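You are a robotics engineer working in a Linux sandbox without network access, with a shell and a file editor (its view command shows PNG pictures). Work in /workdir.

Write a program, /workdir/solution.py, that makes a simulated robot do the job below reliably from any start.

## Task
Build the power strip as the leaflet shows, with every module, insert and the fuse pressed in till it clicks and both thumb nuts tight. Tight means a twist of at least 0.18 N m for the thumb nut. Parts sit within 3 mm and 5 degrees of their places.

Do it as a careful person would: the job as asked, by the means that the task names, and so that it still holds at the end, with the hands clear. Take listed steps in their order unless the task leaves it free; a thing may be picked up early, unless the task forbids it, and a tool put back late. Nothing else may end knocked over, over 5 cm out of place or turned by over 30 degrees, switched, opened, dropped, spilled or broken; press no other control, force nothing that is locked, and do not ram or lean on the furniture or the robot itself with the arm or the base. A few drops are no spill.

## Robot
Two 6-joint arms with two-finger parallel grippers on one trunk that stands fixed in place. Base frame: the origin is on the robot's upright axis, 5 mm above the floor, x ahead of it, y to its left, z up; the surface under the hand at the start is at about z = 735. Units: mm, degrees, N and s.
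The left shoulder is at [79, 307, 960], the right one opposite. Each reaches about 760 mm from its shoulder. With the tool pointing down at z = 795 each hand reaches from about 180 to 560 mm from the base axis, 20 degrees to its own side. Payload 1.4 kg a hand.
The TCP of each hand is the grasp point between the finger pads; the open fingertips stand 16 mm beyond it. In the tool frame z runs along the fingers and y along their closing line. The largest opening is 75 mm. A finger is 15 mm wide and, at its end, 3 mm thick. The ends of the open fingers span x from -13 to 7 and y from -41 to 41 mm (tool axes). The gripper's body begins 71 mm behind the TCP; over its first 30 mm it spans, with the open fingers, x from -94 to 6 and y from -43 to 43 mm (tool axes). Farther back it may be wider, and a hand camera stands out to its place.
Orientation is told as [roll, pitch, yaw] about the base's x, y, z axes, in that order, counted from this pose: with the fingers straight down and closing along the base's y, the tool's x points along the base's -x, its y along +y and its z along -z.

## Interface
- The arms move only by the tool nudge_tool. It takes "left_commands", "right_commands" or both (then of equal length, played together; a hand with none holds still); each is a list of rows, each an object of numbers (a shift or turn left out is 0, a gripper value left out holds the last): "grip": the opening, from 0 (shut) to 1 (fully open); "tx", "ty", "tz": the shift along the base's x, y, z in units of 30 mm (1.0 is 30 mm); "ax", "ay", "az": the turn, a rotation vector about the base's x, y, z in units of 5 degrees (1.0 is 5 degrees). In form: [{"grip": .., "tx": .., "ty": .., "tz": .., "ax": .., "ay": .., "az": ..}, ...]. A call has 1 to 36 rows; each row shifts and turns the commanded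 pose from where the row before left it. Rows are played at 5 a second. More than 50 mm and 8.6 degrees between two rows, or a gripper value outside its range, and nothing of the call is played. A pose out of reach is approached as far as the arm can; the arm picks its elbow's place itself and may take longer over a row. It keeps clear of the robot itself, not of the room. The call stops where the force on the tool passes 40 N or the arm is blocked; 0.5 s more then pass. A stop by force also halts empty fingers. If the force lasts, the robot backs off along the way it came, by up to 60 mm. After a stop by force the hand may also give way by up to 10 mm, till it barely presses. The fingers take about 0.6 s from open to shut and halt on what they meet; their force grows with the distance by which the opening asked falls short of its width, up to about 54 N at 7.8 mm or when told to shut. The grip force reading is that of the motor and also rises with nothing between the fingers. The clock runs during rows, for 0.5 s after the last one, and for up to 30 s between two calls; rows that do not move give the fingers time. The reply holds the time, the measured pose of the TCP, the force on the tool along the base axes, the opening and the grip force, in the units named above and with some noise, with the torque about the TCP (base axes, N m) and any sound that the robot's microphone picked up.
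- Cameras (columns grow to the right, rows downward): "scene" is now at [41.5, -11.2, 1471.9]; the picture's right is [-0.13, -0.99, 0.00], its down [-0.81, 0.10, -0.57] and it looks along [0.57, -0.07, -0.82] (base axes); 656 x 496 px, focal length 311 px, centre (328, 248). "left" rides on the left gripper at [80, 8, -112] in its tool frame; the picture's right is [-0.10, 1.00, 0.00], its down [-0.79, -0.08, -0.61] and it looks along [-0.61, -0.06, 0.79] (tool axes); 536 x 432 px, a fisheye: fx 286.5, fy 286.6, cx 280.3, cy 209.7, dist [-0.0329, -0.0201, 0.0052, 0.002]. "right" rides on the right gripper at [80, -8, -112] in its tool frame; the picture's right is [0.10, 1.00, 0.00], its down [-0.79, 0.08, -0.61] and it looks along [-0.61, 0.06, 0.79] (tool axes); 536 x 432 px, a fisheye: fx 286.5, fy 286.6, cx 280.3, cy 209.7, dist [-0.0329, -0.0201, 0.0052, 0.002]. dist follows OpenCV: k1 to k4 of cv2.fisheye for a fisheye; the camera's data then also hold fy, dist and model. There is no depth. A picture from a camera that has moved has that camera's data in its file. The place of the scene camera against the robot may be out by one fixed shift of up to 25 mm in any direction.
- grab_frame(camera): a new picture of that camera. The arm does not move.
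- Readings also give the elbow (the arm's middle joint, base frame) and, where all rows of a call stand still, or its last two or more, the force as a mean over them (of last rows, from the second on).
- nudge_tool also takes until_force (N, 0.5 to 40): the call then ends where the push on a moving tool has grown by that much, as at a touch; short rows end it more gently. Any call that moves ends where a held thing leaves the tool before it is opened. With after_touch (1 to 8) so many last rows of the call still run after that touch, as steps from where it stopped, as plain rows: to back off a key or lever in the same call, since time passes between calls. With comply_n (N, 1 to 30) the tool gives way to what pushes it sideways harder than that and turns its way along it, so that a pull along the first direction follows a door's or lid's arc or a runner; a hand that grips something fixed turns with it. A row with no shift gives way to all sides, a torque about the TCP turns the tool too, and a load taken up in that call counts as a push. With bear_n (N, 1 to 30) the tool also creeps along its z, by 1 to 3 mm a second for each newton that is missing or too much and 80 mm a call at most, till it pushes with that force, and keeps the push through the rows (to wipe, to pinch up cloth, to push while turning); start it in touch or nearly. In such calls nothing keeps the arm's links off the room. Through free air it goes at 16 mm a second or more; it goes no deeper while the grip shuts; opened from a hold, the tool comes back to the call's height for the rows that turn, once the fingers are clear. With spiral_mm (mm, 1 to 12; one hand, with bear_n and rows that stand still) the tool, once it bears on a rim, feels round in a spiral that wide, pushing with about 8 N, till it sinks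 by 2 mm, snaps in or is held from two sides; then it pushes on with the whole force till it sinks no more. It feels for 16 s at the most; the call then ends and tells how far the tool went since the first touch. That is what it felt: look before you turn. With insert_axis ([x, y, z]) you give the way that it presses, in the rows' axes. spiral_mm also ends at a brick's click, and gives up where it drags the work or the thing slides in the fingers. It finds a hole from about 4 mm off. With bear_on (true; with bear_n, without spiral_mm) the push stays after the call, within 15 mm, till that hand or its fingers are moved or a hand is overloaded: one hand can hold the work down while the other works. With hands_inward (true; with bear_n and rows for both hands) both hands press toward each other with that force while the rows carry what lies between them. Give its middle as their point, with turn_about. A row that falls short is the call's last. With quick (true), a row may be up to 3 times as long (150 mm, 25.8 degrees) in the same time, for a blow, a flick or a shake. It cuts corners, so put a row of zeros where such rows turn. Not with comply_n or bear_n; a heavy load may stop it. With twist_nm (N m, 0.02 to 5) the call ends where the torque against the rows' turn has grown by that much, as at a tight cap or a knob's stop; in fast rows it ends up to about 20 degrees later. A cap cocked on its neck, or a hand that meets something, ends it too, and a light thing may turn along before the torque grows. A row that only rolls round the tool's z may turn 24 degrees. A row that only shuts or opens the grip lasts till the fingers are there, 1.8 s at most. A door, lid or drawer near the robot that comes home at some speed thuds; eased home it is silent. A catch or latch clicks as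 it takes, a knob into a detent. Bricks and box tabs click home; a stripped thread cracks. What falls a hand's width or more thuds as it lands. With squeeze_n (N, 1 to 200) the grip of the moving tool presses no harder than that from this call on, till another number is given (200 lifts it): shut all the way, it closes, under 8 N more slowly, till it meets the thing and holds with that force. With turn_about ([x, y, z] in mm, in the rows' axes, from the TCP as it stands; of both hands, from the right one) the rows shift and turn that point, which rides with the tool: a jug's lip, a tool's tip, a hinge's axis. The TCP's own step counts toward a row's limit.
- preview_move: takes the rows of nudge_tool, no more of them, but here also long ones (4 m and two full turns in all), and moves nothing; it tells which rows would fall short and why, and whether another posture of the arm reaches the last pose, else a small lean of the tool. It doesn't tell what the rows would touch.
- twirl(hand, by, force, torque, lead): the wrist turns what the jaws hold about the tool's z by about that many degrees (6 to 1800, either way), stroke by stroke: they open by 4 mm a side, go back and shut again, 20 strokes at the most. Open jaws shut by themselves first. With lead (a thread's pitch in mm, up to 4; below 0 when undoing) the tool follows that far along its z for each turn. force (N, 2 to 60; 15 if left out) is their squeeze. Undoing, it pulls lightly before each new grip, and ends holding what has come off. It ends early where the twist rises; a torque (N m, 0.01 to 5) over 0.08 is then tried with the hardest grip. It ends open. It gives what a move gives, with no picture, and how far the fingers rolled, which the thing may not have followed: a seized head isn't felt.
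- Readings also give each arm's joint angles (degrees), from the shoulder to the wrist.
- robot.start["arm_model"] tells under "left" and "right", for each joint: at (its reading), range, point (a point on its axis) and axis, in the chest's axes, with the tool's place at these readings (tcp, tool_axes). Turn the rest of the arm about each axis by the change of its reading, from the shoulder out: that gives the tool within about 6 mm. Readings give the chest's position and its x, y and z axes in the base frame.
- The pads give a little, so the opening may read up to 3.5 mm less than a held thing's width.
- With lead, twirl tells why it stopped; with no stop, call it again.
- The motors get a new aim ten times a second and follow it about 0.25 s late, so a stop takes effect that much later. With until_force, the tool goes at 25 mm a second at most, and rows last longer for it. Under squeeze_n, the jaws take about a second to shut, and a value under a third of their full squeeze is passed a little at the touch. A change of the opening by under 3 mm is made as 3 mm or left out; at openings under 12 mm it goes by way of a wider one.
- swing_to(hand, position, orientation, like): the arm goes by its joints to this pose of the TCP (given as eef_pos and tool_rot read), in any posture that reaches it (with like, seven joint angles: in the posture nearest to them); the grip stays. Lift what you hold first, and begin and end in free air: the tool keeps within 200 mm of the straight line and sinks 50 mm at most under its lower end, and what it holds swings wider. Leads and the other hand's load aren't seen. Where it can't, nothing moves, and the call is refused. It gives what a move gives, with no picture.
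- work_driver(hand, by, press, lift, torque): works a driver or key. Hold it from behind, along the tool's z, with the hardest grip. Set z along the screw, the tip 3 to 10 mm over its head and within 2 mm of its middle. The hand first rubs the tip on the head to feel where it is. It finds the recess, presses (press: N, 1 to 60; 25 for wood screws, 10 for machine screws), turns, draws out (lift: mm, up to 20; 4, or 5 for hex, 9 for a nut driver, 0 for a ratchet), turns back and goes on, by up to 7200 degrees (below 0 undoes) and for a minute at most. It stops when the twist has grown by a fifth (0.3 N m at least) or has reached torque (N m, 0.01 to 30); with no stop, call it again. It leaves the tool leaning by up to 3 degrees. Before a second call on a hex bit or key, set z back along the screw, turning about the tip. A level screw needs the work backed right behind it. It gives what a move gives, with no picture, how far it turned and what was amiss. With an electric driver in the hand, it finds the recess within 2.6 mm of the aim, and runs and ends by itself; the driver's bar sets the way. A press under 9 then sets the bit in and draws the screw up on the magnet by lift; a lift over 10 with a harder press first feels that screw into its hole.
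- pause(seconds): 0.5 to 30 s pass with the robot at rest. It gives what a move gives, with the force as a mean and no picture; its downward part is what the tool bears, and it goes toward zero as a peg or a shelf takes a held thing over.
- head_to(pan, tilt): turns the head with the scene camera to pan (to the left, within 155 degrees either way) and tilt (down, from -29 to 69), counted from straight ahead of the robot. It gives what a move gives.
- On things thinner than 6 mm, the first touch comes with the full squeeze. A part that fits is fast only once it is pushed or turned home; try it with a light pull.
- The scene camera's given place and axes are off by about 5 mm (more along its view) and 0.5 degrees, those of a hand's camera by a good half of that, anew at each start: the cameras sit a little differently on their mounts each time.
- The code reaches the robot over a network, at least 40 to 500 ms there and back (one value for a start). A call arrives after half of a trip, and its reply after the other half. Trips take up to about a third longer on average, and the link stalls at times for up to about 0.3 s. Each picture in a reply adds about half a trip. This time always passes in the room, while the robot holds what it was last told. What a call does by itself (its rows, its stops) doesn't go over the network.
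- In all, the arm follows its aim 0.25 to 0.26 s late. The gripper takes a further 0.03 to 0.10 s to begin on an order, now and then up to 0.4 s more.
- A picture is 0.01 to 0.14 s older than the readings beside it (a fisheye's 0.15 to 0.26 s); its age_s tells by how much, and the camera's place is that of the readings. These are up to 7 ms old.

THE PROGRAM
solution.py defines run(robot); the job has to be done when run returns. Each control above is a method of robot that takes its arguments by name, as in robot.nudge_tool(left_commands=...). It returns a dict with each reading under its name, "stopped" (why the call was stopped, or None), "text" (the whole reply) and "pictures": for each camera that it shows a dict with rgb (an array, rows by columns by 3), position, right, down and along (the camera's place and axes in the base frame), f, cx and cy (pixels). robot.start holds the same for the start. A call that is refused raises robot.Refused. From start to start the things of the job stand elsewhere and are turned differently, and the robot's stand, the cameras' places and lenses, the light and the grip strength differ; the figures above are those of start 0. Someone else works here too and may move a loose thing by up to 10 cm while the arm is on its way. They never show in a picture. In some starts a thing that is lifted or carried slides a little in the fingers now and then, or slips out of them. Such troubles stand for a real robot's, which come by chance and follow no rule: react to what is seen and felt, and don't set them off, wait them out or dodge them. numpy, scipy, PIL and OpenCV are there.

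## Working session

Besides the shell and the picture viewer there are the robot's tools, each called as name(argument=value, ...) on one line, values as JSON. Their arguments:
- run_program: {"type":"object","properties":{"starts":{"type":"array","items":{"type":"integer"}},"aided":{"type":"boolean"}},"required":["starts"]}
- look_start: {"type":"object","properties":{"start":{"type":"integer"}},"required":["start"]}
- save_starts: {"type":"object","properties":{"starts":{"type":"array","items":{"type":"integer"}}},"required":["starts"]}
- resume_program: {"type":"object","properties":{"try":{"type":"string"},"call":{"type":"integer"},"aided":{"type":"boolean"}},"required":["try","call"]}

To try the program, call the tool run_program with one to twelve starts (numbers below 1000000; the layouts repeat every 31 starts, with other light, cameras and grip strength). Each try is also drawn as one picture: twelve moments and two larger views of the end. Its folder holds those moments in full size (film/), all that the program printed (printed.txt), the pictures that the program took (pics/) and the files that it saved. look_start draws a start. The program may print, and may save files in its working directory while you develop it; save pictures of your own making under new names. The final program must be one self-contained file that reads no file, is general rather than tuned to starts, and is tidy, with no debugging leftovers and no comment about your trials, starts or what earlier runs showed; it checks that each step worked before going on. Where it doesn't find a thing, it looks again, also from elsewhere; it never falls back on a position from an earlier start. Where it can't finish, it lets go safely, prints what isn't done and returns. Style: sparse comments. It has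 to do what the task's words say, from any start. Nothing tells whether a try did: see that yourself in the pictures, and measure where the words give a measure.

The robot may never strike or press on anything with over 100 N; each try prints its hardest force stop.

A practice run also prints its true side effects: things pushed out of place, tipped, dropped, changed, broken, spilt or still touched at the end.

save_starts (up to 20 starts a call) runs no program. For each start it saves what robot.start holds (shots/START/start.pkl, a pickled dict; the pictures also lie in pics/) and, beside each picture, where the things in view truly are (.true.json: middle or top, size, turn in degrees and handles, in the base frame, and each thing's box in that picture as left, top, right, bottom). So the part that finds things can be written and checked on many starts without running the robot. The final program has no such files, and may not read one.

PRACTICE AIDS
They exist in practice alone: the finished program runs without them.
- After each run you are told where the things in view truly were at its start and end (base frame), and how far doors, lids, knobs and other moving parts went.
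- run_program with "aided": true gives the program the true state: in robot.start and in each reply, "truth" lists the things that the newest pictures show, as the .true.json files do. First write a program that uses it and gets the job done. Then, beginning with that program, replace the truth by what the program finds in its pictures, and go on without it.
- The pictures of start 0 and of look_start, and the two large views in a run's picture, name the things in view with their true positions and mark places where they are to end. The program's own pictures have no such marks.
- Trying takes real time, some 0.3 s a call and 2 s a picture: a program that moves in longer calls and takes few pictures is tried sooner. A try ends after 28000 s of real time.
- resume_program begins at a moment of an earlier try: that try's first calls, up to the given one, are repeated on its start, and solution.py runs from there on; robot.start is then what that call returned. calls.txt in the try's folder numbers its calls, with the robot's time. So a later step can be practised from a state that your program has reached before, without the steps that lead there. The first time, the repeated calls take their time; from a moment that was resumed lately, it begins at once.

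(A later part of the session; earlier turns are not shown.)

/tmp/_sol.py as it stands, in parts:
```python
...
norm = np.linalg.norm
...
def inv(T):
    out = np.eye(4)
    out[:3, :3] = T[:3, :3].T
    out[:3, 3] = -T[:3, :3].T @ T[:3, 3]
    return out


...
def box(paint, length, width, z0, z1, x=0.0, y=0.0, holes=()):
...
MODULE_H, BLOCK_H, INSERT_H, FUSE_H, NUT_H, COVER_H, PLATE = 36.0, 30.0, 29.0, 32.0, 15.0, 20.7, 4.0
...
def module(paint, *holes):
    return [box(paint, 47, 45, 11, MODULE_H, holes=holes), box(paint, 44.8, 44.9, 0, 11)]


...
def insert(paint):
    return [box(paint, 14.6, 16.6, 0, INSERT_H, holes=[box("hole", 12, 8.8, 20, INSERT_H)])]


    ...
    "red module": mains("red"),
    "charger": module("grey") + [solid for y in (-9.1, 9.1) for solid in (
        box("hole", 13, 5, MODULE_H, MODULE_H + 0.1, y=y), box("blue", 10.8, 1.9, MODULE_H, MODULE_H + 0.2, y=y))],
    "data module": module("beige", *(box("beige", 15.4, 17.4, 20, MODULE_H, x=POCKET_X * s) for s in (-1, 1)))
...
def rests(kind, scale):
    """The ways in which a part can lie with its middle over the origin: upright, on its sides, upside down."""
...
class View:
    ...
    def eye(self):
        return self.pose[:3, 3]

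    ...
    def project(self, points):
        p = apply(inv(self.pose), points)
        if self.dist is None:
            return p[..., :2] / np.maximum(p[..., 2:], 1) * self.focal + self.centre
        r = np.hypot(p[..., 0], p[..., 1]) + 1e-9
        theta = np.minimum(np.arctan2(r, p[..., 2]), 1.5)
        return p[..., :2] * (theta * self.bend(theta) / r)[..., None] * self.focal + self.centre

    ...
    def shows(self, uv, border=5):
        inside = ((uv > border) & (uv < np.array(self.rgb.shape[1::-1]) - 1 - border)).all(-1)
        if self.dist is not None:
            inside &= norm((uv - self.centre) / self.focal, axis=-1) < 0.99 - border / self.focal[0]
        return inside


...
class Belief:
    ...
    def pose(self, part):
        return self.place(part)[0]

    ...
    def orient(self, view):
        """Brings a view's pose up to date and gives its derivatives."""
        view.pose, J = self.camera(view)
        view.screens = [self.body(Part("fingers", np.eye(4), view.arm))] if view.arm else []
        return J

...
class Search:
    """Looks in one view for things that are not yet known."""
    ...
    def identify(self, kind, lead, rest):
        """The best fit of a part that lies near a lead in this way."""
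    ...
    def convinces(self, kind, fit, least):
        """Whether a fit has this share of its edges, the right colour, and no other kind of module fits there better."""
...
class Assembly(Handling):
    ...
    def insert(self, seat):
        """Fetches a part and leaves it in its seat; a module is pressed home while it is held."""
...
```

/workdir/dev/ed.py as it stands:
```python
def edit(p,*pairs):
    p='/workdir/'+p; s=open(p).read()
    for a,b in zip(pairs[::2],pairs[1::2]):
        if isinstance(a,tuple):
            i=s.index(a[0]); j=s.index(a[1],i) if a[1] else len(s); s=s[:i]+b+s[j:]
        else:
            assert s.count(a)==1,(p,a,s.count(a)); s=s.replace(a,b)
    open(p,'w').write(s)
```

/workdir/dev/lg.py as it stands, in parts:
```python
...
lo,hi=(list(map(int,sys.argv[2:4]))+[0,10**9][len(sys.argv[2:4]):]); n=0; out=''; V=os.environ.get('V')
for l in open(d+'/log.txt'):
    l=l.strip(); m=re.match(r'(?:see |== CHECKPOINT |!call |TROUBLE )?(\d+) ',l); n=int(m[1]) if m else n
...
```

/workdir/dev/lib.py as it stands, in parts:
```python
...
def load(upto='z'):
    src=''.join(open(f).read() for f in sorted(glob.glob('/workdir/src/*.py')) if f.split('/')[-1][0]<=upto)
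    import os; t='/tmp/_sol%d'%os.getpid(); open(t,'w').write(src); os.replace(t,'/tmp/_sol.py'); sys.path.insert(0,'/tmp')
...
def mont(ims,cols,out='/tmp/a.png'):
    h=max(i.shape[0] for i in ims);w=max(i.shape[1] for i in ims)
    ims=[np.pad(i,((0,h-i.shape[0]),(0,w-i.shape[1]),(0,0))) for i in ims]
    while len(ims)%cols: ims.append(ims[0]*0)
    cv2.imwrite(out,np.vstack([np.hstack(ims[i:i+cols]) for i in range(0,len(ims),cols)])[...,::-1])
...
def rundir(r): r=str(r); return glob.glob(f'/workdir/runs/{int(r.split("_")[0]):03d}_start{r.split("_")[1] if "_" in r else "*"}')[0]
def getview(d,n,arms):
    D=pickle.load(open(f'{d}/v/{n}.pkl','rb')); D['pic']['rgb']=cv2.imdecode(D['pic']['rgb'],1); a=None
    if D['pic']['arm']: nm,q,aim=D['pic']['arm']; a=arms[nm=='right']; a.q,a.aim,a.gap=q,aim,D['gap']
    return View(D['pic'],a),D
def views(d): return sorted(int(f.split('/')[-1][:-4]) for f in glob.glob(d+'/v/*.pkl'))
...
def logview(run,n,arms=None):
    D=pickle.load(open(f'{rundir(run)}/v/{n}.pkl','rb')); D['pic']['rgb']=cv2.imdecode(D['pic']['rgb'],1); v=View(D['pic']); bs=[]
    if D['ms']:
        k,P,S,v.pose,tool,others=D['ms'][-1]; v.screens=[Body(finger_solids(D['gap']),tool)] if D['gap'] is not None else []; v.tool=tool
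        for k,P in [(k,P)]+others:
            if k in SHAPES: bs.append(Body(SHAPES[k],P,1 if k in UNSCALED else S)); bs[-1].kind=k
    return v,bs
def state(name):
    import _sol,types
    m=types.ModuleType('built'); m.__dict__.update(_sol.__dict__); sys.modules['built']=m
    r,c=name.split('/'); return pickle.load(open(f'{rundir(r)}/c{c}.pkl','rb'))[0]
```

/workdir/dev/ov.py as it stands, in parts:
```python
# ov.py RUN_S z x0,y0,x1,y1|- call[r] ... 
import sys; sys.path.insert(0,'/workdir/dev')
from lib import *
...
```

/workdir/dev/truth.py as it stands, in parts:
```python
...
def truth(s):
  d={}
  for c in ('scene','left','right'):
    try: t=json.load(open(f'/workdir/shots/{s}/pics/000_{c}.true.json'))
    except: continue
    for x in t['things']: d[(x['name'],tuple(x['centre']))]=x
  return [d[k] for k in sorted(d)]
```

```bash
cd /workdir && export OMP_NUM_THREADS=1 && cat dev/idn.py; for r in 32 37 34; do echo == $r; grep -E "^[0-9]+ (charger|fuse module)" runs/039_start$r/ident.txt | awk '$0 ~ / 0\.[89][0-9] /' | head -14; done; cat src/d_vision.py
```

```text
import sys,re,glob
T={};F={}
for f in [f for a in sys.argv[1:] for f in glob.glob(f'/workdir/runs/{int(a):03d}_*/ident.txt')]:
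    for l in open(f):
        m=re.match(r"(\d+) ([a-z ]+) (\S+) (\S+) (\S+) n(\d+) rest(\d+) \[.*\] \('(.*)', (\d+)",l)
        if not m: continue
        k=m[2]; ok=int(m[9])<14 and ({'white module':'mains','red module':'mains'}.get(k,k.replace('blue','data').replace('yellow','data')) in m[8]) and (k!='fuse' or 'carrier' in m[8]) and (int(m[7])>45)==(k=='fuse' or 'insert' in k)
        (T if ok else F).setdefault(k,[]).append((float(m[4]),float(m[5]),f.split('start')[1].split('/')[0]+'@'+m[1]+('' if ok else ' r'+m[7]+' '+m[8][:9])))
for k in T:
    print(k,'| true worst',sorted(T[k])[:3],'| false best',sorted([x for x in F.get(k,[]) if x[1]>.15 and x[0]>.6])[::-1][:3])
== 32
70 charger 0.19 0.93 0.17 n81 rest0 [316.6 527.9 749.9] ('charger module', 2)
108 charger 0.16 0.90 0.08 n75 rest0 [317.8 529.8 749.2] ('charger module', 3)
118 charger 0.16 0.89 0.05 n83 rest0 [313.8 528.9 749.4] ('charger module', 5)
994 charger 0.18 0.93 0.22 n81 rest0 [316.0 526.4 749.3] ('charger module', 2)
1033 charger 0.16 0.91 0.11 n95 rest0 [316.9 529.8 749.2] ('charger module', 3)
1044 charger 0.16 0.86 0.06 n79 rest0 [312.5 528.2 749.4] ('charger module', 6)
1057 charger 0.15 0.80 0.10 n57 rest90 [318.7 530.8 754.5] ('charger module', 6)
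1057 charger 0.15 0.84 0.11 n56 rest180 [315.8 525.8 749.4] ('charger module', 3)
1071 charger 0.18 0.92 0.21 n81 rest0 [316.2 526.0 749.4] ('charger module', 2)
1110 charger 0.16 0.88 0.13 n83 rest0 [317.4 529.8 749.3] ('charger module', 3)
1115 charger 0.06 0.75 0.82 n9 rest90 [348.8 326.9 754.5] ('end block', 112)
1115 charger 0.06 0.67 0.82 n8 rest180 [347.1 323.4 749.3] ('end block', 115)
1121 charger 0.16 0.89 0.04 n77 rest0 [312.9 528.5 749.4] ('charger module', 5)
1140 charger 0.16 0.80 0.11 n59 rest90 [318.0 530.6 754.5] ('charger module', 6)
== 37
46 fuse module 0.21 0.90 0.69 n55 rest0 [238.3 -35.6 752.6] ('fuse module', 2)
92 fuse module 0.06 0.88 0.65 n34 rest0 [189.2 -77.9 751.6] ('fuse module', 64)
100 fuse module 0.20 0.86 0.44 n83 rest0 [296.0 298.0 751.5] ('charger module', 4)
159 fuse module 0.06 0.85 0.65 n34 rest0 [189.4 -78.4 751.8] ('fuse module', 64)
166 fuse module 0.18 0.83 0.37 n48 rest180 [296.1 298.7 751.9] ('charger module', 5)
168 fuse module 0.20 0.85 0.43 n86 rest0 [295.8 298.0 751.9] ('charger module', 4)
174 fuse module 0.17 0.80 0.23 n80 rest180 [294.7 298.4 752.1] ('charger module', 4)
240 fuse module 0.07 0.88 0.64 n36 rest0 [189.4 -78.4 752.2] ('fuse module', 64)
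247 fuse module 0.19 0.83 0.39 n44 rest180 [295.9 298.8 752.3] ('charger module', 5)
249 fuse module 0.20 0.85 0.43 n84 rest0 [295.6 297.6 752.2] ('charger module', 4)
249 fuse module 0.20 0.89 0.44 n74 rest180 [294.8 297.4 752.2] ('charger module', 3)
255 fuse module 0.17 0.82 0.20 n80 rest180 [294.5 298.0 752.2] ('charger module', 4)
321 fuse module 0.06 0.86 0.56 n29 rest90 [189.9 -82.3 757.5] ('fuse module', 66)
321 fuse module 0.06 0.87 0.57 n31 rest90 [188.9 -82.3 756.6] ('fuse module', 67)
== 34
50 fuse module 0.32 0.67 0.87 n130 rest0 [615.9 -165.9 765.0] ('fuse module', 6)
54 charger 0.16 0.95 0.43 n123 rest0 [446.5 467.9 764.9] ('charger module', 6)
61 fuse module 0.31 0.94 0.92 n75 rest0 [615.6 -165.7 764.6] ('fuse module', 6)
94 fuse module 0.11 0.99 0.97 n31 rest0 [613.2 -165.3 763.9] ('fuse module', 3)
563 charger 0.22 0.84 0.60 n100 rest90 [423.0 413.3 768.0] ('charger module', 55)
563 charger 0.22 0.84 0.60 n105 rest90 [423.0 413.3 768.0] ('charger module', 55)
582 charger 0.10 0.85 0.19 n87 rest90 [397.2 330.1 767.9] ('end block', 107)
582 charger 0.10 0.87 0.19 n85 rest90 [397.2 330.1 767.9] ('end block', 107)
606 charger 0.11 0.52 0.92 n57 rest90 [399.1 337.2 766.7] ('data module', 110)
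632 charger 0.24 0.85 0.97 n31 rest0 [398.3 335.3 762.0] ('charger module', 11)
638 charger 0.20 0.93 0.73 n71 rest90 [398.8 330.0 767.6] ('charger module', 6)
638 charger 0.20 0.97 0.73 n71 rest90 [399.7 330.0 766.6] ('charger module', 7)
638 charger 0.20 0.93 0.73 n72 rest90 [398.8 330.0 767.6] ('charger module', 5)
638 charger 0.20 0.97 0.73 n71 rest90 [399.6 330.0 766.6] ('charger module', 7)
# ---------------------------------------------------------------- vision

OPPONENT = np.array([[0.33, 0.34, 0.33], [0.6, -0.6, 0.0], [0.3, 0.3, -0.6]], np.float32)


def sample(image, uv):
    flat = np.nan_to_num(uv.reshape(-1, 2), nan=-9).astype(np.float32)
    padded = np.resize(flat, (len(flat) // 1024 + 1, 1024, 2))
    out = cv2.remap(image, padded, None, cv2.INTER_LINEAR, borderMode=cv2.BORDER_REPLICATE)
    return out.reshape((-1,) + image.shape[2:])[:len(flat)].reshape(uv.shape[:-1] + image.shape[2:])


class View:
    """A picture with its lens, the camera's pose and the bodies known to stand in the way."""

    def __init__(self, picture, arm=None):
        self.rgb = np.asarray(picture["rgb"], np.float32)
        self.focal = np.array([picture["f"], picture.get("fy", picture["f"])])
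        self.centre = np.array([picture["cx"], picture["cy"]]) - 0.5
        self.dist = picture.get("dist")
        self.arm, self.screens = arm, []
        self.pose = self.given = self.given_pose(picture)
        self.tones = cv2.GaussianBlur(self.rgb @ OPPONENT.T, (0, 0), 0.7)

    @staticmethod
    def given_pose(picture):
        pose = shift(picture["position"])
        pose[:3, :3] = Rotation.from_matrix(np.c_[picture["right"], picture["down"], picture["along"]]).as_matrix()
        return pose

    @property
    def eye(self):
        return self.pose[:3, 3]

    def bend(self, theta):
        return 1 + np.polyval(np.r_[self.dist[::-1], 0], theta * theta)

    def project(self, points):
        p = apply(inv(self.pose), points)
        if self.dist is None:
            return p[..., :2] / np.maximum(p[..., 2:], 1) * self.focal + self.centre
        r = np.hypot(p[..., 0], p[..., 1]) + 1e-9
        theta = np.minimum(np.arctan2(r, p[..., 2]), 1.5)
        return p[..., :2] * (theta * self.bend(theta) / r)[..., None] * self.focal + self.centre

    def rays(self, uv):
        p = (np.asarray(uv, float) - self.centre) / self.focal
        r = norm(p, axis=-1, keepdims=True) + 1e-9
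        theta = np.arctan(r)
        for _ in range(0 if self.dist is None else 6):
            theta = r / self.bend(theta)
        return np.concatenate([p / r * np.sin(theta), np.cos(theta)], -1) @ self.pose[:3, :3].T

    def on_plane(self, uv, z):
        rays = self.rays(uv)
        return self.eye + rays * (z - self.eye[2]) / np.minimum(rays[..., 2:], -1e-3)

    def shows(self, uv, border=5):
        inside = ((uv > border) & (uv < np.array(self.rgb.shape[1::-1]) - 1 - border)).all(-1)
        if self.dist is not None:
            inside &= norm((uv - self.centre) / self.focal, axis=-1) < 0.99 - border / self.focal[0]
        return inside


class Outline:
    """The edges of a body that a view should show, with the step of colour expected across each."""

    def __init__(self, view, body, others=(), pitch=3.0):
        lo, hi = body.bounds()
        nearest = np.clip(apply(inv(body.pose), view.eye), lo, hi)
        distance = norm(apply(body.pose, nearest) - view.eye) + 15
        spacing = pitch * distance / view.focal[0]
        points, tangents = body.edges(view.eye, spacing)
        uv, across = self.lay(view, body.pose, points, tangents)
        apart = norm(view.project(apply(body.pose, points + spacing * tangents)) - uv, axis=1) / pitch
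        keep = view.shows(uv) & (np.diff(np.cumsum(np.minimum(1.3 * apart, 1)) // 1, prepend=0) > 0)
        points, tangents, uv, across = points[keep], tangents[keep], uv[keep], across[keep]
        reach = norm(apply(body.pose, points) - view.eye, axis=1)
        steps = np.array([0, -0.4, 0.4, -2.0, 2.0, -5.0, 5.0])
        rays = view.rays(uv + steps[:, None, None] * across).reshape(-1, 3)
        depth, normal, paint, owner = (a.reshape((7, len(uv)) + a.shape[1:])
                                       for a in cast([body, *others, *view.screens], view.eye, rays))
        depth = np.minimum(depth, 1e4)
        tone = PAINT_RGB[paint] * (0.8 + 0.2 * normal[..., 2:]) @ OPPONENT.T

        def differ(i, j):
            return (paint[i] != paint[j]) | ((normal[i] * normal[j]).sum(1) < 0.7)

        step, wide = tone[2] - tone[1], tone[4] - tone[3]
        strong = np.minimum(norm(wide, axis=1), norm(step, axis=1)) > 0.165 * (tone[1] + tone[2])[:, 0]
        shaded = (paint[1] == paint[2]) & (paint[1] != METAL) & (np.abs(normal[1, :, 2] - normal[2, :, 2]) > 0.7)
        shaded &= reach > 210    # nearer things lie in the hand's shadow
        cliff = np.abs(depth[1] - depth[2]) > 0.08 * reach
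        keep = (depth[0] > reach - 0.6) & (differ(1, 2) | cliff) & ~((paint == FINGER) & (owner > 0)).any(0)
        keep &= norm(tone[3] - tone[1], axis=1) + norm(tone[4] - tone[2], axis=1) < 0.7 * norm(step, axis=1) + 8
        keep &= strong | ~(differ(1, 3) | differ(2, 4))
        self.points, self.tangents = points[keep], tangents[keep]
        self.expected = (unit(step) * (strong | shaded)[:, None])[keep]
        self.faintest = np.where(strong, 2.0, 1.0)[keep]
        self.weight = np.where(strong, 1.0, 0.45)[keep]
        self.slack = np.hypot(0.8, 0.45 * view.focal[0] / reach)[keep]

    @staticmethod
    def lay(view, pose, points, tangents):
        uv = view.project(apply(pose, points))
        along = unit(view.project(apply(pose, points + 0.2 * tangents)) - uv)
        return uv, along[..., ::-1] * [1, -1]

    def profile(self, view, uv, across, steps):
        """Edge strength (about 1 is the faintest that counts) at so many pixels beside each point."""
        spots = uv[:, None] + steps[:, None] * across[:, None]
        along, d = across[:, None, ::-1] * [1.2, -1.2], 0.7 * across[:, None]
        before, after = (sum(sample(view.tones, spots + k * along + s * d) for k in (-1, 0, 1)) / 3 for s in (-1, 1))
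        strength = norm(after - before, axis=-1)
        agreement = ((after - before) * self.expected[:, None]).sum(-1)
        known = self.expected.any(1)[:, None]
        strength = np.where(known, np.clip(2 * agreement, 0, strength), strength)
        level = (after + before)[..., 0].mean(1, keepdims=True) / 2
        return strength / ((1.2 + 0.008 * level) * self.faintest[:, None])

    def match(self, view, pose, radius):
        """For each point: its place and normal in the picture, how far off the edge is, and how clear."""
        uv, across = self.lay(view, pose, self.points, self.tangents)
        steps = np.arange(-radius - 0.5, radius + 0.51, 0.5)
        s = self.profile(view, uv, across, steps)
        a, b, c = s[:, :-2], s[:, 1:-1], s[:, 2:]
        merit = np.where((b >= a) & (b > c), b / (b + 3), 0) * np.exp(-0.6 * (steps[1:-1] / radius) ** 2)
        i, j = np.arange(len(uv)), merit.argmax(1)
        a, b, c = a[i, j], b[i, j], c[i, j]
        gap = steps[j + 1] + 0.25 * (a - c) / np.minimum(a - 2 * b + c, -1e-6)
        clear = np.where(merit[i, j] > 0, np.clip(b - 0.6, 0, 1.2) / 1.2, 0)
        return uv, across, np.where(clear > 0, gap, 0), clear


@dataclass
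class Fit:
    pose: np.ndarray
    expected: float = 0.0       # how many edge points should show
    count: float = 0.0          # how many were found
    info: np.ndarray = None     # inverse covariance of a step of the pose, from the picture alone
    good: bool = False
    colour: float = 0.0

    @property
    def share(self):
        return self.count / max(self.expected, 12)

    @property
    def merit(self):
        return self.count - 0.7 * (self.expected - self.count)


def stiffness(sigmas, axes=None):
    """Inverse covariance of a step, from deviations along and about the given axes."""
    B = np.kron(np.eye(2), np.eye(3) if axes is None else axes[:3, :3])
    return B @ np.diag(1 / np.square(np.asarray(sigmas, float))) @ B.T


def refine(view, body, prior, others=(), radii=(5, 3, 2), anchor=None):
    """Moves a body until its edges lie on those of the picture; the prior ties it to the anchor pose."""
    pose, anchor = body.pose, body.pose if anchor is None else anchor
    fit = Fit(pose)
    for radius in radii:
        outline = Outline(view, body.at(pose), others)
        if len(outline.points) < 6:
            return Fit(pose)
        trust = min(1.0, 30 / outline.weight.sum())
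        for _ in range(2):
            uv, across, gap, clear = outline.match(view, pose, radius)
            goal = uv + across * gap[:, None]
            for tolerance in (0.5 * radius, 0.3 * radius, 0.2 * radius):
                world = apply(pose, outline.points)
                here = view.project(world)
                miss = ((goal - here) * across).sum(1)
                pull = np.stack([((view.project(world + 0.1 * e) - here) * across).sum(1) * 10 for e in np.eye(3)], 1)
                J = np.c_[pull, np.radians(np.cross(world - pose[:3, 3], pull))]
                w = trust * outline.weight * clear / (1 + (miss / tolerance) ** 2) ** 2
                info = J.T @ (J * w[:, None])
                pose = moved(pose, np.linalg.solve(info + prior, J.T @ (w * miss) + prior @ offset(pose, anchor)))
        fit = Fit(pose, outline.weight.sum(), outline.weight @ (clear * (np.abs(miss) < outline.slack)), info)
    return fit


def sweep(view, body, span, others=(), heights=(0,), turns=(0,), grain=2.2):
    """Slides a body over a square of places, in steps of so many pixels; gives the best pose and its score."""
    outline = Outline(view, body, others, pitch=4.0)
    if len(outline.points) < 8:
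        return body.pose, 0.0
    pick = np.linspace(0, len(outline.points) - 1, min(len(outline.points), 120)).astype(int)
    expected, weight, known = outline.expected[pick], outline.weight[pick], outline.expected[pick].any(1)
    middle = np.median(apply(body.pose, outline.points[pick]), axis=0)
    step = max(grain * norm(middle - view.eye) / view.focal[0], span / 14)
    line = np.arange(-int(span / step), int(span / step) + 1) * step
    shifts = np.array([(x, y, z) for x in line for y in line for z in heights], np.float32)
    reach = 0.8 * step * view.focal[0] / norm(middle - view.eye)
    best = body.pose, 0.0
    for a in turns:
        pose = moved(body.pose, np.array([0, 0, 0, 0, 0, a]), middle)
        _, across = outline.lay(view, pose, outline.points[pick], outline.tangents[pick])
        uv = view.project(apply(pose, outline.points[pick]) + shifts[:, None])
        before, after = sample(view.tones, uv - reach * across), sample(view.tones, uv + reach * across)
        strength = norm(after - before, axis=-1)
        strength = np.where(known, np.clip(2 * ((after - before) * expected).sum(-1), 0, strength), strength)
        strength /= (3 + 0.012 * (after + before)[..., 0]) * outline.faintest[pick] ** 1.6
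        score = (strength ** 2 / (1 + strength ** 2) * view.shows(uv, 3)) @ weight / weight.sum()
        if score.max() > best[1]:
            best = shift(shifts[score.argmax()]) @ pose, score.max()
    return best


def locate(view, body, spread, others):
    """The best fit of a body whose pose is known with this covariance."""
    outline = Outline(view, body, others)
    if outline.weight.sum() < 8:
        return Fit(body.pose)
    middle = np.median(apply(body.pose, outline.points), axis=0)
    lever = carried(np.eye(6), body.pose[:3, 3], middle)
    doubt = np.sqrt(np.diag(lever @ spread @ lever.T))
    pixels = doubt[:3].max() * view.focal[0] / norm(middle - view.eye)

    def from_(start, radii):
        return refine(view, body.at(start), np.linalg.inv(spread), others, radii, body.pose)

    fits = [from_(body.pose, (5, 3, 2) if pixels > 1.2 else (3, 2))]
    if pixels > 2.5 and fits[0].share < 0.9:
        heights, turns = (np.array([0, -1.5, 1.5])[:1 + 2 * (d > small)] * d for d, small in ((doubt[2], 4), (doubt[5], 1)))
        fits.append(from_(sweep(view, body, 3 * doubt[:3].max(), others, heights, turns)[0], (7, 5, 3, 2)))
        for hop in np.random.default_rng(0).multivariate_normal(np.zeros(6), spread, 2 + 4 * (pixels > 6)):
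            best = max(fits, key=lambda fit: fit.merit)
            fits.append(from_(moved(best.pose, hop * min(3 / pixels, 0.7)), (7, 4, 3, 2)))
    return max(fits, key=lambda fit: fit.merit)
```

```bash
cd /workdir && export OMP_NUM_THREADS=1 && cat > /tmp/t2.py <<'E'
import sys; sys.path.insert(0,'/workdir/dev')
from lib import *
import re
ims=[]
for run,n,p in [('39_32',70,(316,528,749)),('39_32',118,(316,528,749)),('39_37',46,(238,-35,752)),('39_37',100,(296,298,752)),('39_37',92,(189,-78,752)),('39_34',54,(446,468,765)),('39_34',563,(423,413,768)),('39_34',582,(397,330,768)),('39_34',638,(398,330,768)),('39_34',632,(398,330,768))]:
    v,bs=logview(run,n)
    c=v.project(np.array(p,float)); 
    x0,y0=np.clip(c-50,0,[436,332]).astype(int)
    im=cv2.resize(v.rgb[y0:y0+100,x0:x0+100].astype('uint8'),None,fx=2.6,fy=2.6,interpolation=cv2.INTER_CUBIC)[::-1,::-1].copy()
    cv2.putText(im,f'{run} {n}',(3,14),0,.45,(255,255,0),1); ims.append(im)
mont(ims,5)
E
python3 /tmp/t2.py
```

```text
(no output)
```

View /tmp/a.png

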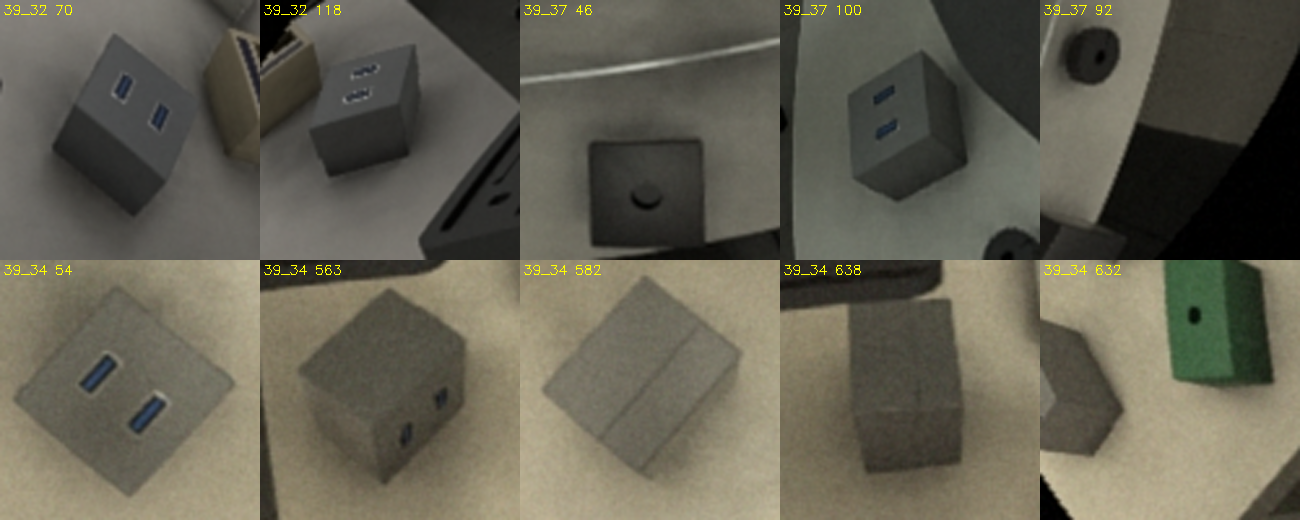

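```bash
cd /workdir && export OMP_NUM_THREADS=1 && grep -H -B2 -i "left the\|leaves\|thud" runs/03[4-9]*/log.txt | grep -v " see " | cut -c1-230 | sed 's/runs\///; s/\/log.txt//' | head -40; python3 dev/lg.py 039_34 520 660 | cut -c1-420
```

```text
035_start0-   89 settle (3) [0.7 0.7 -0.9 -0.1 0.1 0.3]
035_start0-   91 take (9) gap 45.4 inhand [0.1 0.0 -1.3 0.0 0.1 0.0]
035_start0:   !call 92 nudge_tool {'stopped': 'stopped in row 17 (right hand): the held thing left the tool; the commanded pose is now the measured one', 'heard': 'thud', 'stopped in row 17 (right hand)': 'the held th
035_start0:TROUBLE 93 the right arm stopped short: stopped in row 17 (right hand): the held thing left the tool; the commanded pose is now the measured one
--
035_start9-   170 settle (2) [0.4 -0.2 -1.3 -0.1 -0.0 -0.3]
035_start9-   172 take (10) gap 41.1 inhand [-0.4 0.0 -1.5 0.0 -0.2 -0.0]
035_start9:   !call 173 nudge_tool {'stopped': 'stopped in row 12 (left hand): the held thing left the tool; the commanded pose is now the measured one', 'stopped in row 12 (left hand)': 'the held thing left the tool;
035_start9:TROUBLE 174 the left arm stopped short: stopped in row 12 (left hand): the held thing left the tool; the commanded pose is now the measured one
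--
036_start5-   1056 wring (39) [20 False] idle 8.5 now 13.0
036_start5-   1059 settle (0) [-0.2 -1.5 -1.6 -0.1 0.5 -0.4]
036_start5:   !call 1061 nudge_tool {'stopped': 'stopped in row 20 (right hand): the held thing left the tool; the commanded pose is now the measured one'}
036_start5:TROUBLE 1062 the right arm stopped short: stopped in row 20 (right hand): the held thing left the tool; the commanded pose is now the measured one
--
036_start5-   1114 settle (1) [-0.1 -1.3 -1.5 0.1 -0.1 -0.3]
036_start5:   !call 1116 nudge_tool {'stopped': 'stopped in row 14 (left hand): the held thing left the tool; the commanded pose is now the measured one'}
036_start5:TROUBLE 1117 the left arm stopped short: stopped in row 14 (left hand): the held thing left the tool; the commanded pose is now the measured one
--
036_start5-   1127 admit (1) [-0.3 -0.0 1.5 0.0 -0.0 -0.0] [-8.3 4.0 -0.6] 0
036_start5-   1129 settle (1) [0.0 -0.0 -1.4 0.2 0.0 0.1]
036_start5:   !call 1132 nudge_tool {'stopped': 'stopped in row 2 (left hand): the held thing left the tool; the commanded pose is now the measured one'}
036_start5:TROUBLE 1133 the left arm stopped short: stopped in row 2 (left hand): the held thing left the tool; the commanded pose is now the measured one
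--
036_start5-   1143 admit (1) [-0.3 0.1 1.7 -0.0 -0.0 0.0] [-8.6 4.9 -0.7] 0
036_start5-   1146 settle (2) [-0.0 1.0 -2.6 0.0 0.0 0.3]
036_start5:   !call 1148 nudge_tool {'stopped': 'stopped in row 14 (left hand): the held thing left the tool; the commanded pose is now the measured one'}
036_start5:TROUBLE 1149 the left arm stopped short: stopped in row 14 (left hand): the held thing left the tool; the commanded pose is now the measured one
--
039_start34-   525 settle (1) [-0.1 -0.8 -0.8 -0.2 0.1 -0.2]
039_start34-   527 take (7) gap 46.0 inhand [-1.5 0.0 -0.5 0.0 -0.1 0.0]
039_start34:   !call 528 nudge_tool {'stopped': 'stopped in row 4 (left hand): the held thing left the tool; the commanded pose is now the measured one'}
039_start34:TROUBLE 529 the left arm stopped short: stopped in row 4 (left hand): the held thing left the tool; the commanded pose is now the measured one
--
039_start34-   569 settle (3) [-0.8 -0.1 0.1 -0.3 0.3 0.1]
039_start34-   571 take (8) gap 46.2 inhand [0.2 0.0 -0.3 -0.0 -0.1 0.0]
039_start34:   !call 572 nudge_tool {'stopped': 'stopped in row 24 (left hand): the held thing left the tool; the commanded pose is now the measured one'}
039_start34:TROUBLE 573 the left arm stopped short: stopped in row 24 (left hand): the held thing left the tool; the commanded pose is now the measured one
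 520 admit (1) [.1 -.2 .5 .1 0 0] [-4.3 .8 1.8] 0
== 520 white 1070s
520 take charger left at [446 467 743] w 46.9 lean 48 -> 48 [601 21.7 749] final 14.2 s1[-.1 -.8 -.8] gap 46 [-1.5 -.5 -.1]
TROUBLE 529 the left arm stopped short: stopped in row 4 (left hand): the held thing left the tool 529 recover 536 seek charger
TROUBLE 547 no hand can look at [ 892. -642.  758.]
563 take charger left at [432 429 768] w 46.9 lean 0 -> 0 [400 311 768] stage 19.7 s3[-.8 -.1 .1] gap 46.2 [.2 -.3 -.1]
TROUBLE 573 the left arm stopped short: stopped in row 24 (left hand): the held thing left the tool 573 recover 580 seek charger
TROUBLE 590 no hand can look at [ 892. -165.  758.]
TROUBLE 590 no hand can look at [ 892. -645.  758.]
TROUBLE 598 no hand can look at [ 892. -550.  758.]
TROUBLE 604 no hand can look at [ 892. -162.  758.]
638 take charger left at [399 348 766] w 49 lean 48 -> -42 [400 330 743] stage 27.2 @640 cha .44 102 BAD @640 cha .71 102 [.2 .3 1.7] @640 cha .70 100
TROUBLE 640 the charger lies otherwise than planned 640 recover
647 take charger left at [398 313 766] w 49 lean -36 -> 54 [570 440 743] stage 22.3 @649 cha .63 58 BAD @649 cha .63 58 BAD
TROUBLE 649 the charger isn't where it should be
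Traceback (most recent call last):
File "/workdir/dev/built.py", line 2075, in whole if not seat.done: job.persist(job.install,seat,ATTEMPTS); checkpoint(job,seat.kind)
File "/workdir/dev/built.py", line 1750, in persist step(seat)
File "/workdir/dev/built.py", line 1760, in install self.insert(seat)
File "/workdir/dev/built.py", line 1817, in insert part, target = self.fetch(seat.kind, goals, MOST_FORCE - 8 if else seat.push)
File "/workdir/dev/built.py", line 1637, in fetch self.take(part, move)
File "/workdir/dev/built.py", line 2015, in g out=f(self,*a,**k)
File "/workdir/dev/built.py", line 1592, in take self.confirm(self.picture(arm), part)
File "/workdir/dev/built.py", line 1557, in confirm raise Trouble(f"the {part.kind} isn't where it should be") built.Trouble: the charger isn't where it should be  END 649 1341s undone [charger data end block end block fuse blue insert yellow insert cover nut nut]
```

```bash
cd /workdir && export OMP_NUM_THREADS=1 && cat dev/truth.py; cat src/b_shapes.py | sed -n 1,30p; ls -d runs/03[2-9]*; for d in runs/03[2-9]*; do grep -m1 "CHECKPOINT.*survey" $d/log.txt | sed "s|^|$d |"; done 2>/dev/null
```

```text
import json
def truth(s):
  d={}
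  for c in ('scene','left','right'):
    try: t=json.load(open(f'/workdir/shots/{s}/pics/000_{c}.true.json'))
    except: continue
    for x in t['things']: d[(x['name'],tuple(x['centre']))]=x
  return [d[k] for k in sorted(d)]
# ---------------------------------------------------------------- shapes

# Rough colours under a light in which the table is grey 130. None: the brightness can't be foreseen.
PAINT = {
    "table": (130, 130, 130), "black": (36, 36, 38), "hole": (14, 14, 14), "dark": (48, 48, 50),
    "copper": (150, 90, 45), "stripe": (135, 115, 25), "white": (150, 150, 152), "red": (140, 35, 35),
    "grey": (82, 85, 92), "beige": (145, 130, 105), "label": (45, 40, 80), "green": (35, 85, 50),
    "blue": (35, 70, 135), "yellow": (155, 120, 20), "orange": (160, 72, 15), "cream": (145, 142, 128),
    "wood": (140, 105, 60), "finger": (40, 40, 40), "metal": None,
}
PAINT_NAMES = list(PAINT)
PAINT_RGB = np.array([PAINT[name] or (130, 130, 135) for name in PAINT_NAMES], float)
FINGER, METAL = PAINT_NAMES.index("finger"), PAINT_NAMES.index("metal")


class Solid:
    """A convex body: half-spaces, at most one cylinder along z, and the holes cut from it."""

    def __init__(self, paint, planes, lines, corners, tube=None, holes=()):
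        self.paint = PAINT_NAMES.index(paint)
        self.planes, self.lines, self.corners = np.array(planes, float), lines, np.array(corners, float)
        self.tube, self.holes = tube, holes
        self.middle = (self.corners.min(0) + self.corners.max(0)) / 2
        self.radius = norm(self.corners - self.middle, axis=1).max()

    def span(self, origin, rays):
        """Where the rays enter and leave, with the surface normals there."""
        normals = self.planes[:, :3]
        slope = rays @ normals.T
        slope[np.abs(slope) < 1e-9] = 1e-9
runs/032_start2
runs/033_start2
runs/034_start4
runs/034_start9
runs/035_start0
runs/035_start4
runs/035_start5
runs/035_start9
runs/036_start5
runs/037_start5
runs/038_start5
runs/039_start31
runs/039_start32
runs/039_start34
runs/039_start35
runs/039_start37
runs/039_start38
runs/034_start4 == CHECKPOINT 75 survey 149s cpu 43
runs/034_start9 == CHECKPOINT 116 survey 255s cpu 73
runs/035_start0 == CHECKPOINT 82 survey 194s cpu 49
runs/035_start4 == CHECKPOINT 64 survey 140s cpu 33
runs/035_start5 == CHECKPOINT 123 survey 304s cpu 88
runs/035_start9 == CHECKPOINT 113 survey 285s cpu 84
runs/039_start31 == CHECKPOINT 75 survey 154s cpu 34
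runs/039_start32 == CHECKPOINT 122 survey 267s cpu 63
runs/039_start34 == CHECKPOINT 110 survey 246s cpu 56
runs/039_start35 == CHECKPOINT 61 survey 154s cpu 36
runs/039_start37 == CHECKPOINT 119 survey 270s cpu 71
runs/039_start38 == CHECKPOINT 98 survey 221s cpu 56
```

```bash
cd /workdir && export OMP_NUM_THREADS=1 && cat > dev/idm.py <<'E'
import sys; sys.path.insert(0,'/workdir/dev')
from lib import *
import _sol
from truth import truth
NAME={'fuse module':'fuse module','charger module':'charger','data module':'data module'}
rows=[]
for st in sys.argv[1:]:
    job=state(st); r,c=st.split('/'); d=rundir(r); B=job.belief
    T=[t for t in truth(int(r.split('_')[1])%31) if t['name'] in NAME]
    spots=[(NAME[t['name']],np.array(t['centre'])) for t in T] or [(p.kind,B.pose(p)[:3,3]) for p in B.parts if p.kind in NAME.values()]
    allp=list(B.parts)
    for n in views(d):
        if n>int(c): break
        v,D=getview(d,n,job.arms)
        if not v.arm: continue
        B.orient(v); S=None
        for kind,p in spots:
            if kind=='data module' or norm(p-v.eye)>400 or not v.shows(v.project(p),25): continue
            B.parts=[x for x in allp if norm(B.pose(x)[:2,3]-p[:2])>30]
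            S=S or Search(B,v); u=v.project(p).astype(int)
            if not S.usable[u[1],u[0]]: continue
            out=[]
            for k in ('fuse module','charger'):
                f=S.identify(k,np.r_[p[:2],0,1],np.eye(4)@rests(k,B.scale)[0])
                out.append('%s %.2f n%3d c%.2f %s'%(k[:4],f.share,f.expected,f.colour,'YES' if S.convinces(k,f,.77) else '   '))
            print(r,n,kind[:4],'d%d'%norm(p-v.eye),'|',' | '.join(out),flush=True)
E
python3 - <<'E'
import sys; sys.path.insert(0,'/workdir/dev')
from ed import edit
edit('src/c_parts.py','''    "charger": module("grey") + [solid for y in (-9.1, 9.1) for solid in (
        box("hole", 13, 5, MODULE_H, MODULE_H + 0.1, y=y), box("blue", 10.8, 1.9, MODULE_H, MODULE_H + 0.2, y=y))],''','''    "charger": module("grey") + [box("slot", 12.6, 4.8, MODULE_H, MODULE_H + 0.1, y=y) for y in (-9.1, 9.1)],''')
edit('src/b_shapes.py','"wood": (140, 105, 60)','"slot": (25, 35, 60)')
E
grep -n '"wood"' src/*.py
(python3 dev/idm.py 39_31/75 39_32/122 39_34/110 > /tmp/o1 &  python3 dev/idm.py 39_35/61 39_37/119 39_38/98 > /tmp/o2; wait); cat /tmp/o1 /tmp/o2
```

```text
39_31 19 char d384 | fuse 0.55 n 74 c0.20     | char 0.69 n 76 c-0.04    
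39_31 51 fuse d244 | fuse 1.00 n 91 c0.63 YES | char 0.73 n102 c0.82    
39_31 57 char d269 | fuse 0.75 n103 c0.10     | char 0.93 n115 c-0.01    
39_31 67 char d251 | fuse 0.34 n 96 c0.00     | char 0.55 n124 c0.30    
39_32 28 fuse d352 | fuse 0.80 n 78 c0.92 YES | char 0.68 n 82 c0.16    
39_32 32 fuse d347 | fuse 0.71 n 86 c0.91     | char 0.61 n 90 c0.08    
39_32 34 fuse d349 | fuse 0.58 n 89 c0.85     | char 0.50 n 94 c0.00    
39_32 48 fuse d239 | fuse 1.00 n 86 c0.69 YES | char 0.71 n 98 c0.87    
39_32 56 char d240 | fuse 0.32 n128 c0.00     | char 0.52 n124 c0.07    
39_32 60 char d270 | fuse 0.17 n109 c0.00     | char 0.17 n118 c0.00    
39_32 62 char d258 | fuse 0.13 n 96 c0.00     | char 0.10 n 76 c0.00    
39_32 88 fuse d323 | fuse 0.73 n 95 c0.93     | char 0.61 n102 c0.21    
39_32 94 fuse d258 | fuse 0.86 n112 c0.73 YES | char 0.70 n120 c0.54    
39_32 96 fuse d285 | fuse 0.67 n101 c0.92     | char 0.54 n108 c0.16    
39_32 98 fuse d354 | fuse 0.70 n 80 c0.82     | char 0.63 n 78 c0.01    
39_32 114 char d279 | fuse 0.23 n 85 c0.00     | char 0.21 n 91 c0.00    
39_32 116 char d256 | fuse 0.21 n109 c0.00     | char 0.19 n118 c0.00    
39_32 118 char d324 | fuse 0.28 n 82 c0.00     | char 0.28 n 82 c0.00    
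39_34 9 fuse d382 | fuse 0.96 n 92 c0.95 YES | char 0.81 n 96 c0.16    
39_34 15 char d372 | fuse 0.84 n 47 c0.36     | char 1.00 n 53 c0.40 YES
39_34 32 fuse d326 | fuse 0.80 n107 c0.95 YES | char 0.66 n113 c0.06    
39_34 50 fuse d255 | fuse 0.71 n130 c0.87     | char 0.50 n140 c0.44    
39_34 54 char d263 | fuse 0.75 n 97 c0.02     | char 0.94 n107 c0.43 YES
39_34 58 fuse d274 | fuse 0.62 n 88 c0.63     | char 0.45 n 90 c0.00    
39_34 61 fuse d287 | fuse 0.93 n 75 c0.92     | char 0.77 n 81 c0.16    
39_34 81 char d316 | fuse 0.77 n 57 c0.37     | char 0.83 n 61 c0.49 YES
39_34 100 char d319 | fuse 0.72 n 80 c0.28     | char 0.81 n 81 c0.12    
39_35 47 char d250 | fuse 0.85 n102 c0.09     | char 1.00 n110 c0.88 YES
39_35 51 fuse d243 | fuse 0.92 n119 c0.96 YES | char 0.80 n125 c0.13    
39_37 9 fuse d339 | fuse 0.93 n 75 c0.79 YES | char 0.78 n 80 c-0.10    
39_37 15 char d365 | fuse 0.83 n 88 c0.45     | char 0.96 n 90 c0.68 YES
39_37 18 char d361 | fuse 0.82 n 84 c0.50     | char 0.95 n 87 c0.69 YES
39_37 27 fuse d352 | fuse 0.78 n 47 c0.62 YES | char 0.64 n 46 c-0.15    
39_37 38 fuse d318 | fuse 0.59 n 93 c0.57     | char 0.43 n100 c0.00    
39_37 46 fuse d304 | fuse 0.88 n 55 c0.69 YES | char 0.67 n 61 c0.68    
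39_37 50 fuse d330 | fuse 0.54 n 95 c0.60     | char 0.47 n 99 c0.00    
39_37 54 char d248 | fuse 0.67 n 94 c0.02     | char 0.86 n106 c0.63 YES
39_37 54 fuse d367 | fuse 0.98 n 87 c0.70 YES | char 0.81 n 91 c-0.19    
39_37 60 char d240 | fuse 0.65 n 89 c0.00     | char 0.84 n 98 c-0.12    
39_37 90 fuse d246 | fuse 0.84 n 93 c0.72 YES | char 0.62 n102 c0.25    
39_37 100 char d335 | fuse 0.86 n 83 c0.44     | char 0.99 n 89 c0.79 YES
39_37 104 char d248 | fuse 0.63 n 99 c-0.04     | char 0.77 n111 c0.07    
39_37 106 char d288 | fuse 0.77 n 92 c0.22     | char 0.92 n 98 c0.49 YES
39_38 17 char d236 | fuse 0.69 n 67 c0.09     | char 0.97 n 76 c0.81    
39_38 19 char d274 | fuse 0.64 n 41 c0.53     | char 0.84 n 43 c-0.04    
39_38 21 char d281 | fuse 0.87 n107 c0.53     | char 0.98 n115 c0.63 YES
39_38 28 char d388 | fuse 0.83 n 74 c0.40     | char 0.99 n 79 c0.72 YES
39_38 33 char d396 | fuse 0.86 n 79 c0.56     | char 0.99 n 83 c0.74 YES
39_38 50 fuse d249 | fuse 1.00 n101 c0.98 YES | char 0.78 n110 c0.37    
39_38 54 char d301 | fuse 0.81 n 96 c0.37     | char 0.94 n104 c0.61 YES
39_38 60 fuse d305 | fuse 0.87 n 96 c0.92 YES | char 0.69 n104 c0.04    
39_38 68 char d248 | fuse 0.70 n 88 c0.06     | char 0.84 n 96 c0.33 YES
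39_38 78 fuse d270 | fuse 0.81 n 73 c0.97 YES | char 0.71 n 80 c-0.17    
39_38 80 fuse d268 | fuse 0.88 n102 c0.93 YES | char 0.73 n109 c0.23    
39_38 86 char d262 | fuse 0.78 n 76 c0.10     | char 0.97 n 80 c0.31 YES
39_38 94 char d293 | fuse 0.86 n 56 c0.42     | char 0.99 n 61 c0.38 YES
```

```bash
cd /workdir && export OMP_NUM_THREADS=1 && grep -H -A6 "take cover" runs/03[5-9]*/log.txt | grep -E "take|cover" | cut -c1-200 | sed 's/runs\///; s/\/log.txt//' | head -24; cat dev/ov.py | head -20; cat > /tmp/t3.py <<'E'
import sys; sys.path.insert(0,'/workdir/dev')
from lib import *
for run,lo,hi in (('36_5',697,755),('39_35',1323,2500)):
    d=rundir(run); last=None
    for n in views(d):
        if lo<n<hi:
            D=pickle.load(open(f'{d}/v/{n}.pkl','rb'))
            for k,P,S,vp,tool,o in D['ms']:
                if k=='cover' and tool is not None:
                    L=inv(P)@tool
                    if L[2,3]<40: print(run,n,L[:3,3].round(1),'tilt %.1f'%np.degrees(np.arctan2(L[0,2],-L[2,2])),'y',L[1,1].round(1))
E
python3 /tmp/t3.py
```

```text
036_start5:697 take cover right at [371.5 23.2 743.0] w 49.0 lean 18.0 -> 18.0 [476.2 0.0 762.3] final 6.6
036_start5-     see 699 cover 0.54 168 [0.0 0.0 0.0] BAD
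036_start5-     see 699 cover 0.74 228 [1.3 -0.8 0.5] 
036_start5-   706 take (9) gap 48.0 inhand [0.1 -0.0 0.6 0.0 -0.3 0.0]
036_start5:734 take cover left at [475.6 0.3 767.2] w 49.0 lean -6.0 -> -6.0 [476.1 0.3 762.2] final 8.1
036_start5-     see 736 cover 1.00 203 [0.3 -2.2 3.6] 
036_start5-   740 take (6) gap 48.2 inhand [-0.2 0.0 -2.6 0.0 -0.0 -0.0]
039_start35:1323 take cover left at [461.2 101.1 739.8] w 48.5 lean 18.0 -> 18.0 [574.3 132.0 758.9] final 7.4
039_start35-     see 1327 cover 0.79 229 [-3.5 0.6 7.1] 
039_start35-   1333 take (10) gap 47.8 inhand [0.0 -0.0 1.8 -0.0 -0.1 0.0]
039_start35-     see 1335 cover 0.93 333 [-0.2 0.2 -0.1] 
039_start35:1486 take cover left at [422.2 101.9 739.8] w 48.5 lean 18.0 -> 18.0 [574.2 132.1 759.0] final 7.3
039_start35-     see 1488 cover 0.66 214 [-0.2 0.0 0.0] 
039_start35-   1492 take (6) gap 47.8 inhand [-2.3 0.0 -1.0 0.0 -0.1 0.0]
039_start35-     see 1494 cover 0.93 337 [-0.2 -1.9 1.2] 
039_start35:1644 take cover left at [424.3 99.5 739.7] w 48.5 lean 30.0 -> 30.0 [574.0 132.0 758.8] final 7.7
039_start35-     see 1646 cover 0.75 222 [-1.6 3.3 -0.1] 
039_start35-   1651 take (7) gap 47.8 inhand [-0.2 0.0 -0.6 0.0 -0.2 0.0]
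039_start35-     see 1653 cover 0.92 323 [-0.2 -2.7 1.1] 
039_start35:1803 take cover left at [427.7 95.4 739.8] w 48.5 lean 42.0 -> 42.0 [573.9 132.0 758.9] final 9.2
039_start35-     see 1805 cover 0.70 184 [-0.1 -0.1 0.3] 
039_start35-   1810 take (7) gap 47.8 inhand [0.1 0.0 -0.1 0.0 0.2 0.0]
039_start35-     see 1812 cover 0.82 249 [0.0 0.3 -0.1] 
# ov.py RUN_S z x0,y0,x1,y1|- call[r] ... 
import sys; sys.path.insert(0,'/workdir/dev')
from lib import *
ims=[]; z=float(sys.argv[2]); c=None if sys.argv[3]=='-' else tuple(map(int,sys.argv[3].split(',')))
for n in sys.argv[4:]:
    r=sys.argv[1]
    if '/' in n: r,n=n.split('/')
    v,bs=logview(r,int(n.rstrip('r'))); ims.append(overlay(v,[] if n[-1]=='r' else bs,z=z,crop=c,text=n))
mont(ims,max(1,min(len(ims),1650//ims[0].shape[1])))
36_5 708 [ 3.6  0.1 21. ] tilt -17.4 y -1.0
36_5 710 [ 3.6  0.2 21.1] tilt -17.4 y -1.0
36_5 742 [-0.8  0.  18.3] tilt 6.0 y -1.0
36_5 742 [-0.9 -0.1 20.2] tilt 6.4 y -1.0
36_5 744 [-0.9 -0.1 20.2] tilt 6.4 y -1.0
36_5 744 [-0.9 -0.1 20.2] tilt 6.4 y -1.0
36_5 744 [-0.   0.  21.6] tilt 5.3 y -1.0
39_35 1335 [ 3.9 -0.2 21.8] tilt -17.5 y -1.0
39_35 1339 [ 4.  -0.2 21.8] tilt -17.5 y -1.0
39_35 1373 [ 3.9 -0.3 21.8] tilt -17.5 y -1.0
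39_35 1407 [ 3.9 -0.3 21.8] tilt -17.5 y -1.0
39_35 1440 [ 3.9 -0.3 21.8] tilt -17.5 y -1.0
39_35 1479 [ 3.9 -0.3 21.8] tilt -17.5 y -1.0
39_35 1494 [ 4.9 -0.1 21. ] tilt -16.5 y -1.0
39_35 1498 [ 4.9 -0.2 21.1] tilt -16.5 y -1.0
39_35 1532 [ 4.9 -0.2 21.2] tilt -16.5 y -1.0
39_35 1566 [ 5.  -0.2 21.2] tilt -16.5 y -1.0
39_35 1598 [ 5.  -0.2 21.2] tilt -16.5 y -1.0
39_35 1637 [ 5.  -0.2 21.2] tilt -16.4 y -1.0
39_35 1653 [ 5.1 -0.1 21.7] tilt -28.6 y -1.0
39_35 1657 [ 5.1 -0.1 21.8] tilt -28.6 y -1.0
39_35 1691 [ 5.1 -0.1 21.8] tilt -28.6 y -1.0
39_35 1725 [ 5.1 -0.1 21.8] tilt -28.6 y -1.0
39_35 1757 [ 5.1 -0.1 21.8] tilt -28.6 y -1.0
39_35 1796 [ 5.  -0.1 21.8] tilt -28.6 y -1.0
39_35 1812 [ 7.4  0.  17.6] tilt -41.8 y -1.0
39_35 1816 [ 7.4  0.  17.5] tilt -41.7 y -1.0
39_35 1850 [ 7.4 -0.  16.3] tilt -42.0 y -1.0
39_35 1883 [ 7.4 -0.  16.1] tilt -42.3 y -1.0
39_35 1915 [ 7.4 -0.  16.1] tilt -42.2 y -1.0
```

```bash
cd /workdir && export OMP_NUM_THREADS=1 && python3 dev/ov.py 39_35 1.4 - 1339 36_5/710; python3 dev/lg.py 036_5 697 756 | cut -c1-700
```

```text
 697 admit (1) [.4 .1 -.6 -.1 .1 0] [-5.8 6.1 1.8] 0
== 697 yellow insert 389s
697 take cover right at [371 23.2 743] w 49 lean 18 -> 18 [476 0 762] final 6.6 @699 cov .54 168 BAD @699 cov .74 228 [1.3 -.8 .5] s3[-.2 .2 .3] gap 48 [.1 .6 -.3] @710 cov .74 282 s4[-1.6 -2.4 -4.8] 715L[1.6 -.3 17.8] F5[.3 -.3 16.8] s4[1.1 -.4 .5] 722L[-.4 .1 4.3] 723L[-1.2 -.3 -1.2]
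TROUBLE 727 the cover doesn't sit in its place 727 recover
734 take cover left at [475 .3 767] w 49 lean -6 -> -6 [476 .3 762] final 8.1 @736 cov 1.00 203 [.3 -2.2 3.6]  gap 48.2 [-.2 -2.6 0] @742 cha .11 80 BAD @742 cha .83 738 [5.9 5.1 3.1] @742 cov .59 148 BAD @742 cov .72 171 [-.1 -1 1.7] @744 cov .62 129 BAD @744 cov .66 133 BAD s4[0 -.8 .6] 750L[.6 -1.1 7.4] 751L[.9 -.8 -1.1] @755 cha .71 599 [.5 0 .1] 755 admit (1) [0 -.3 -.4 .1 0 .1] [-8.4 7.5 1.4] 0
== 755 cover 517s
755 take nut left at [282 -47.5 742] w 22.8 lean 12 -> 12 [515 151 787] final 5.3
```

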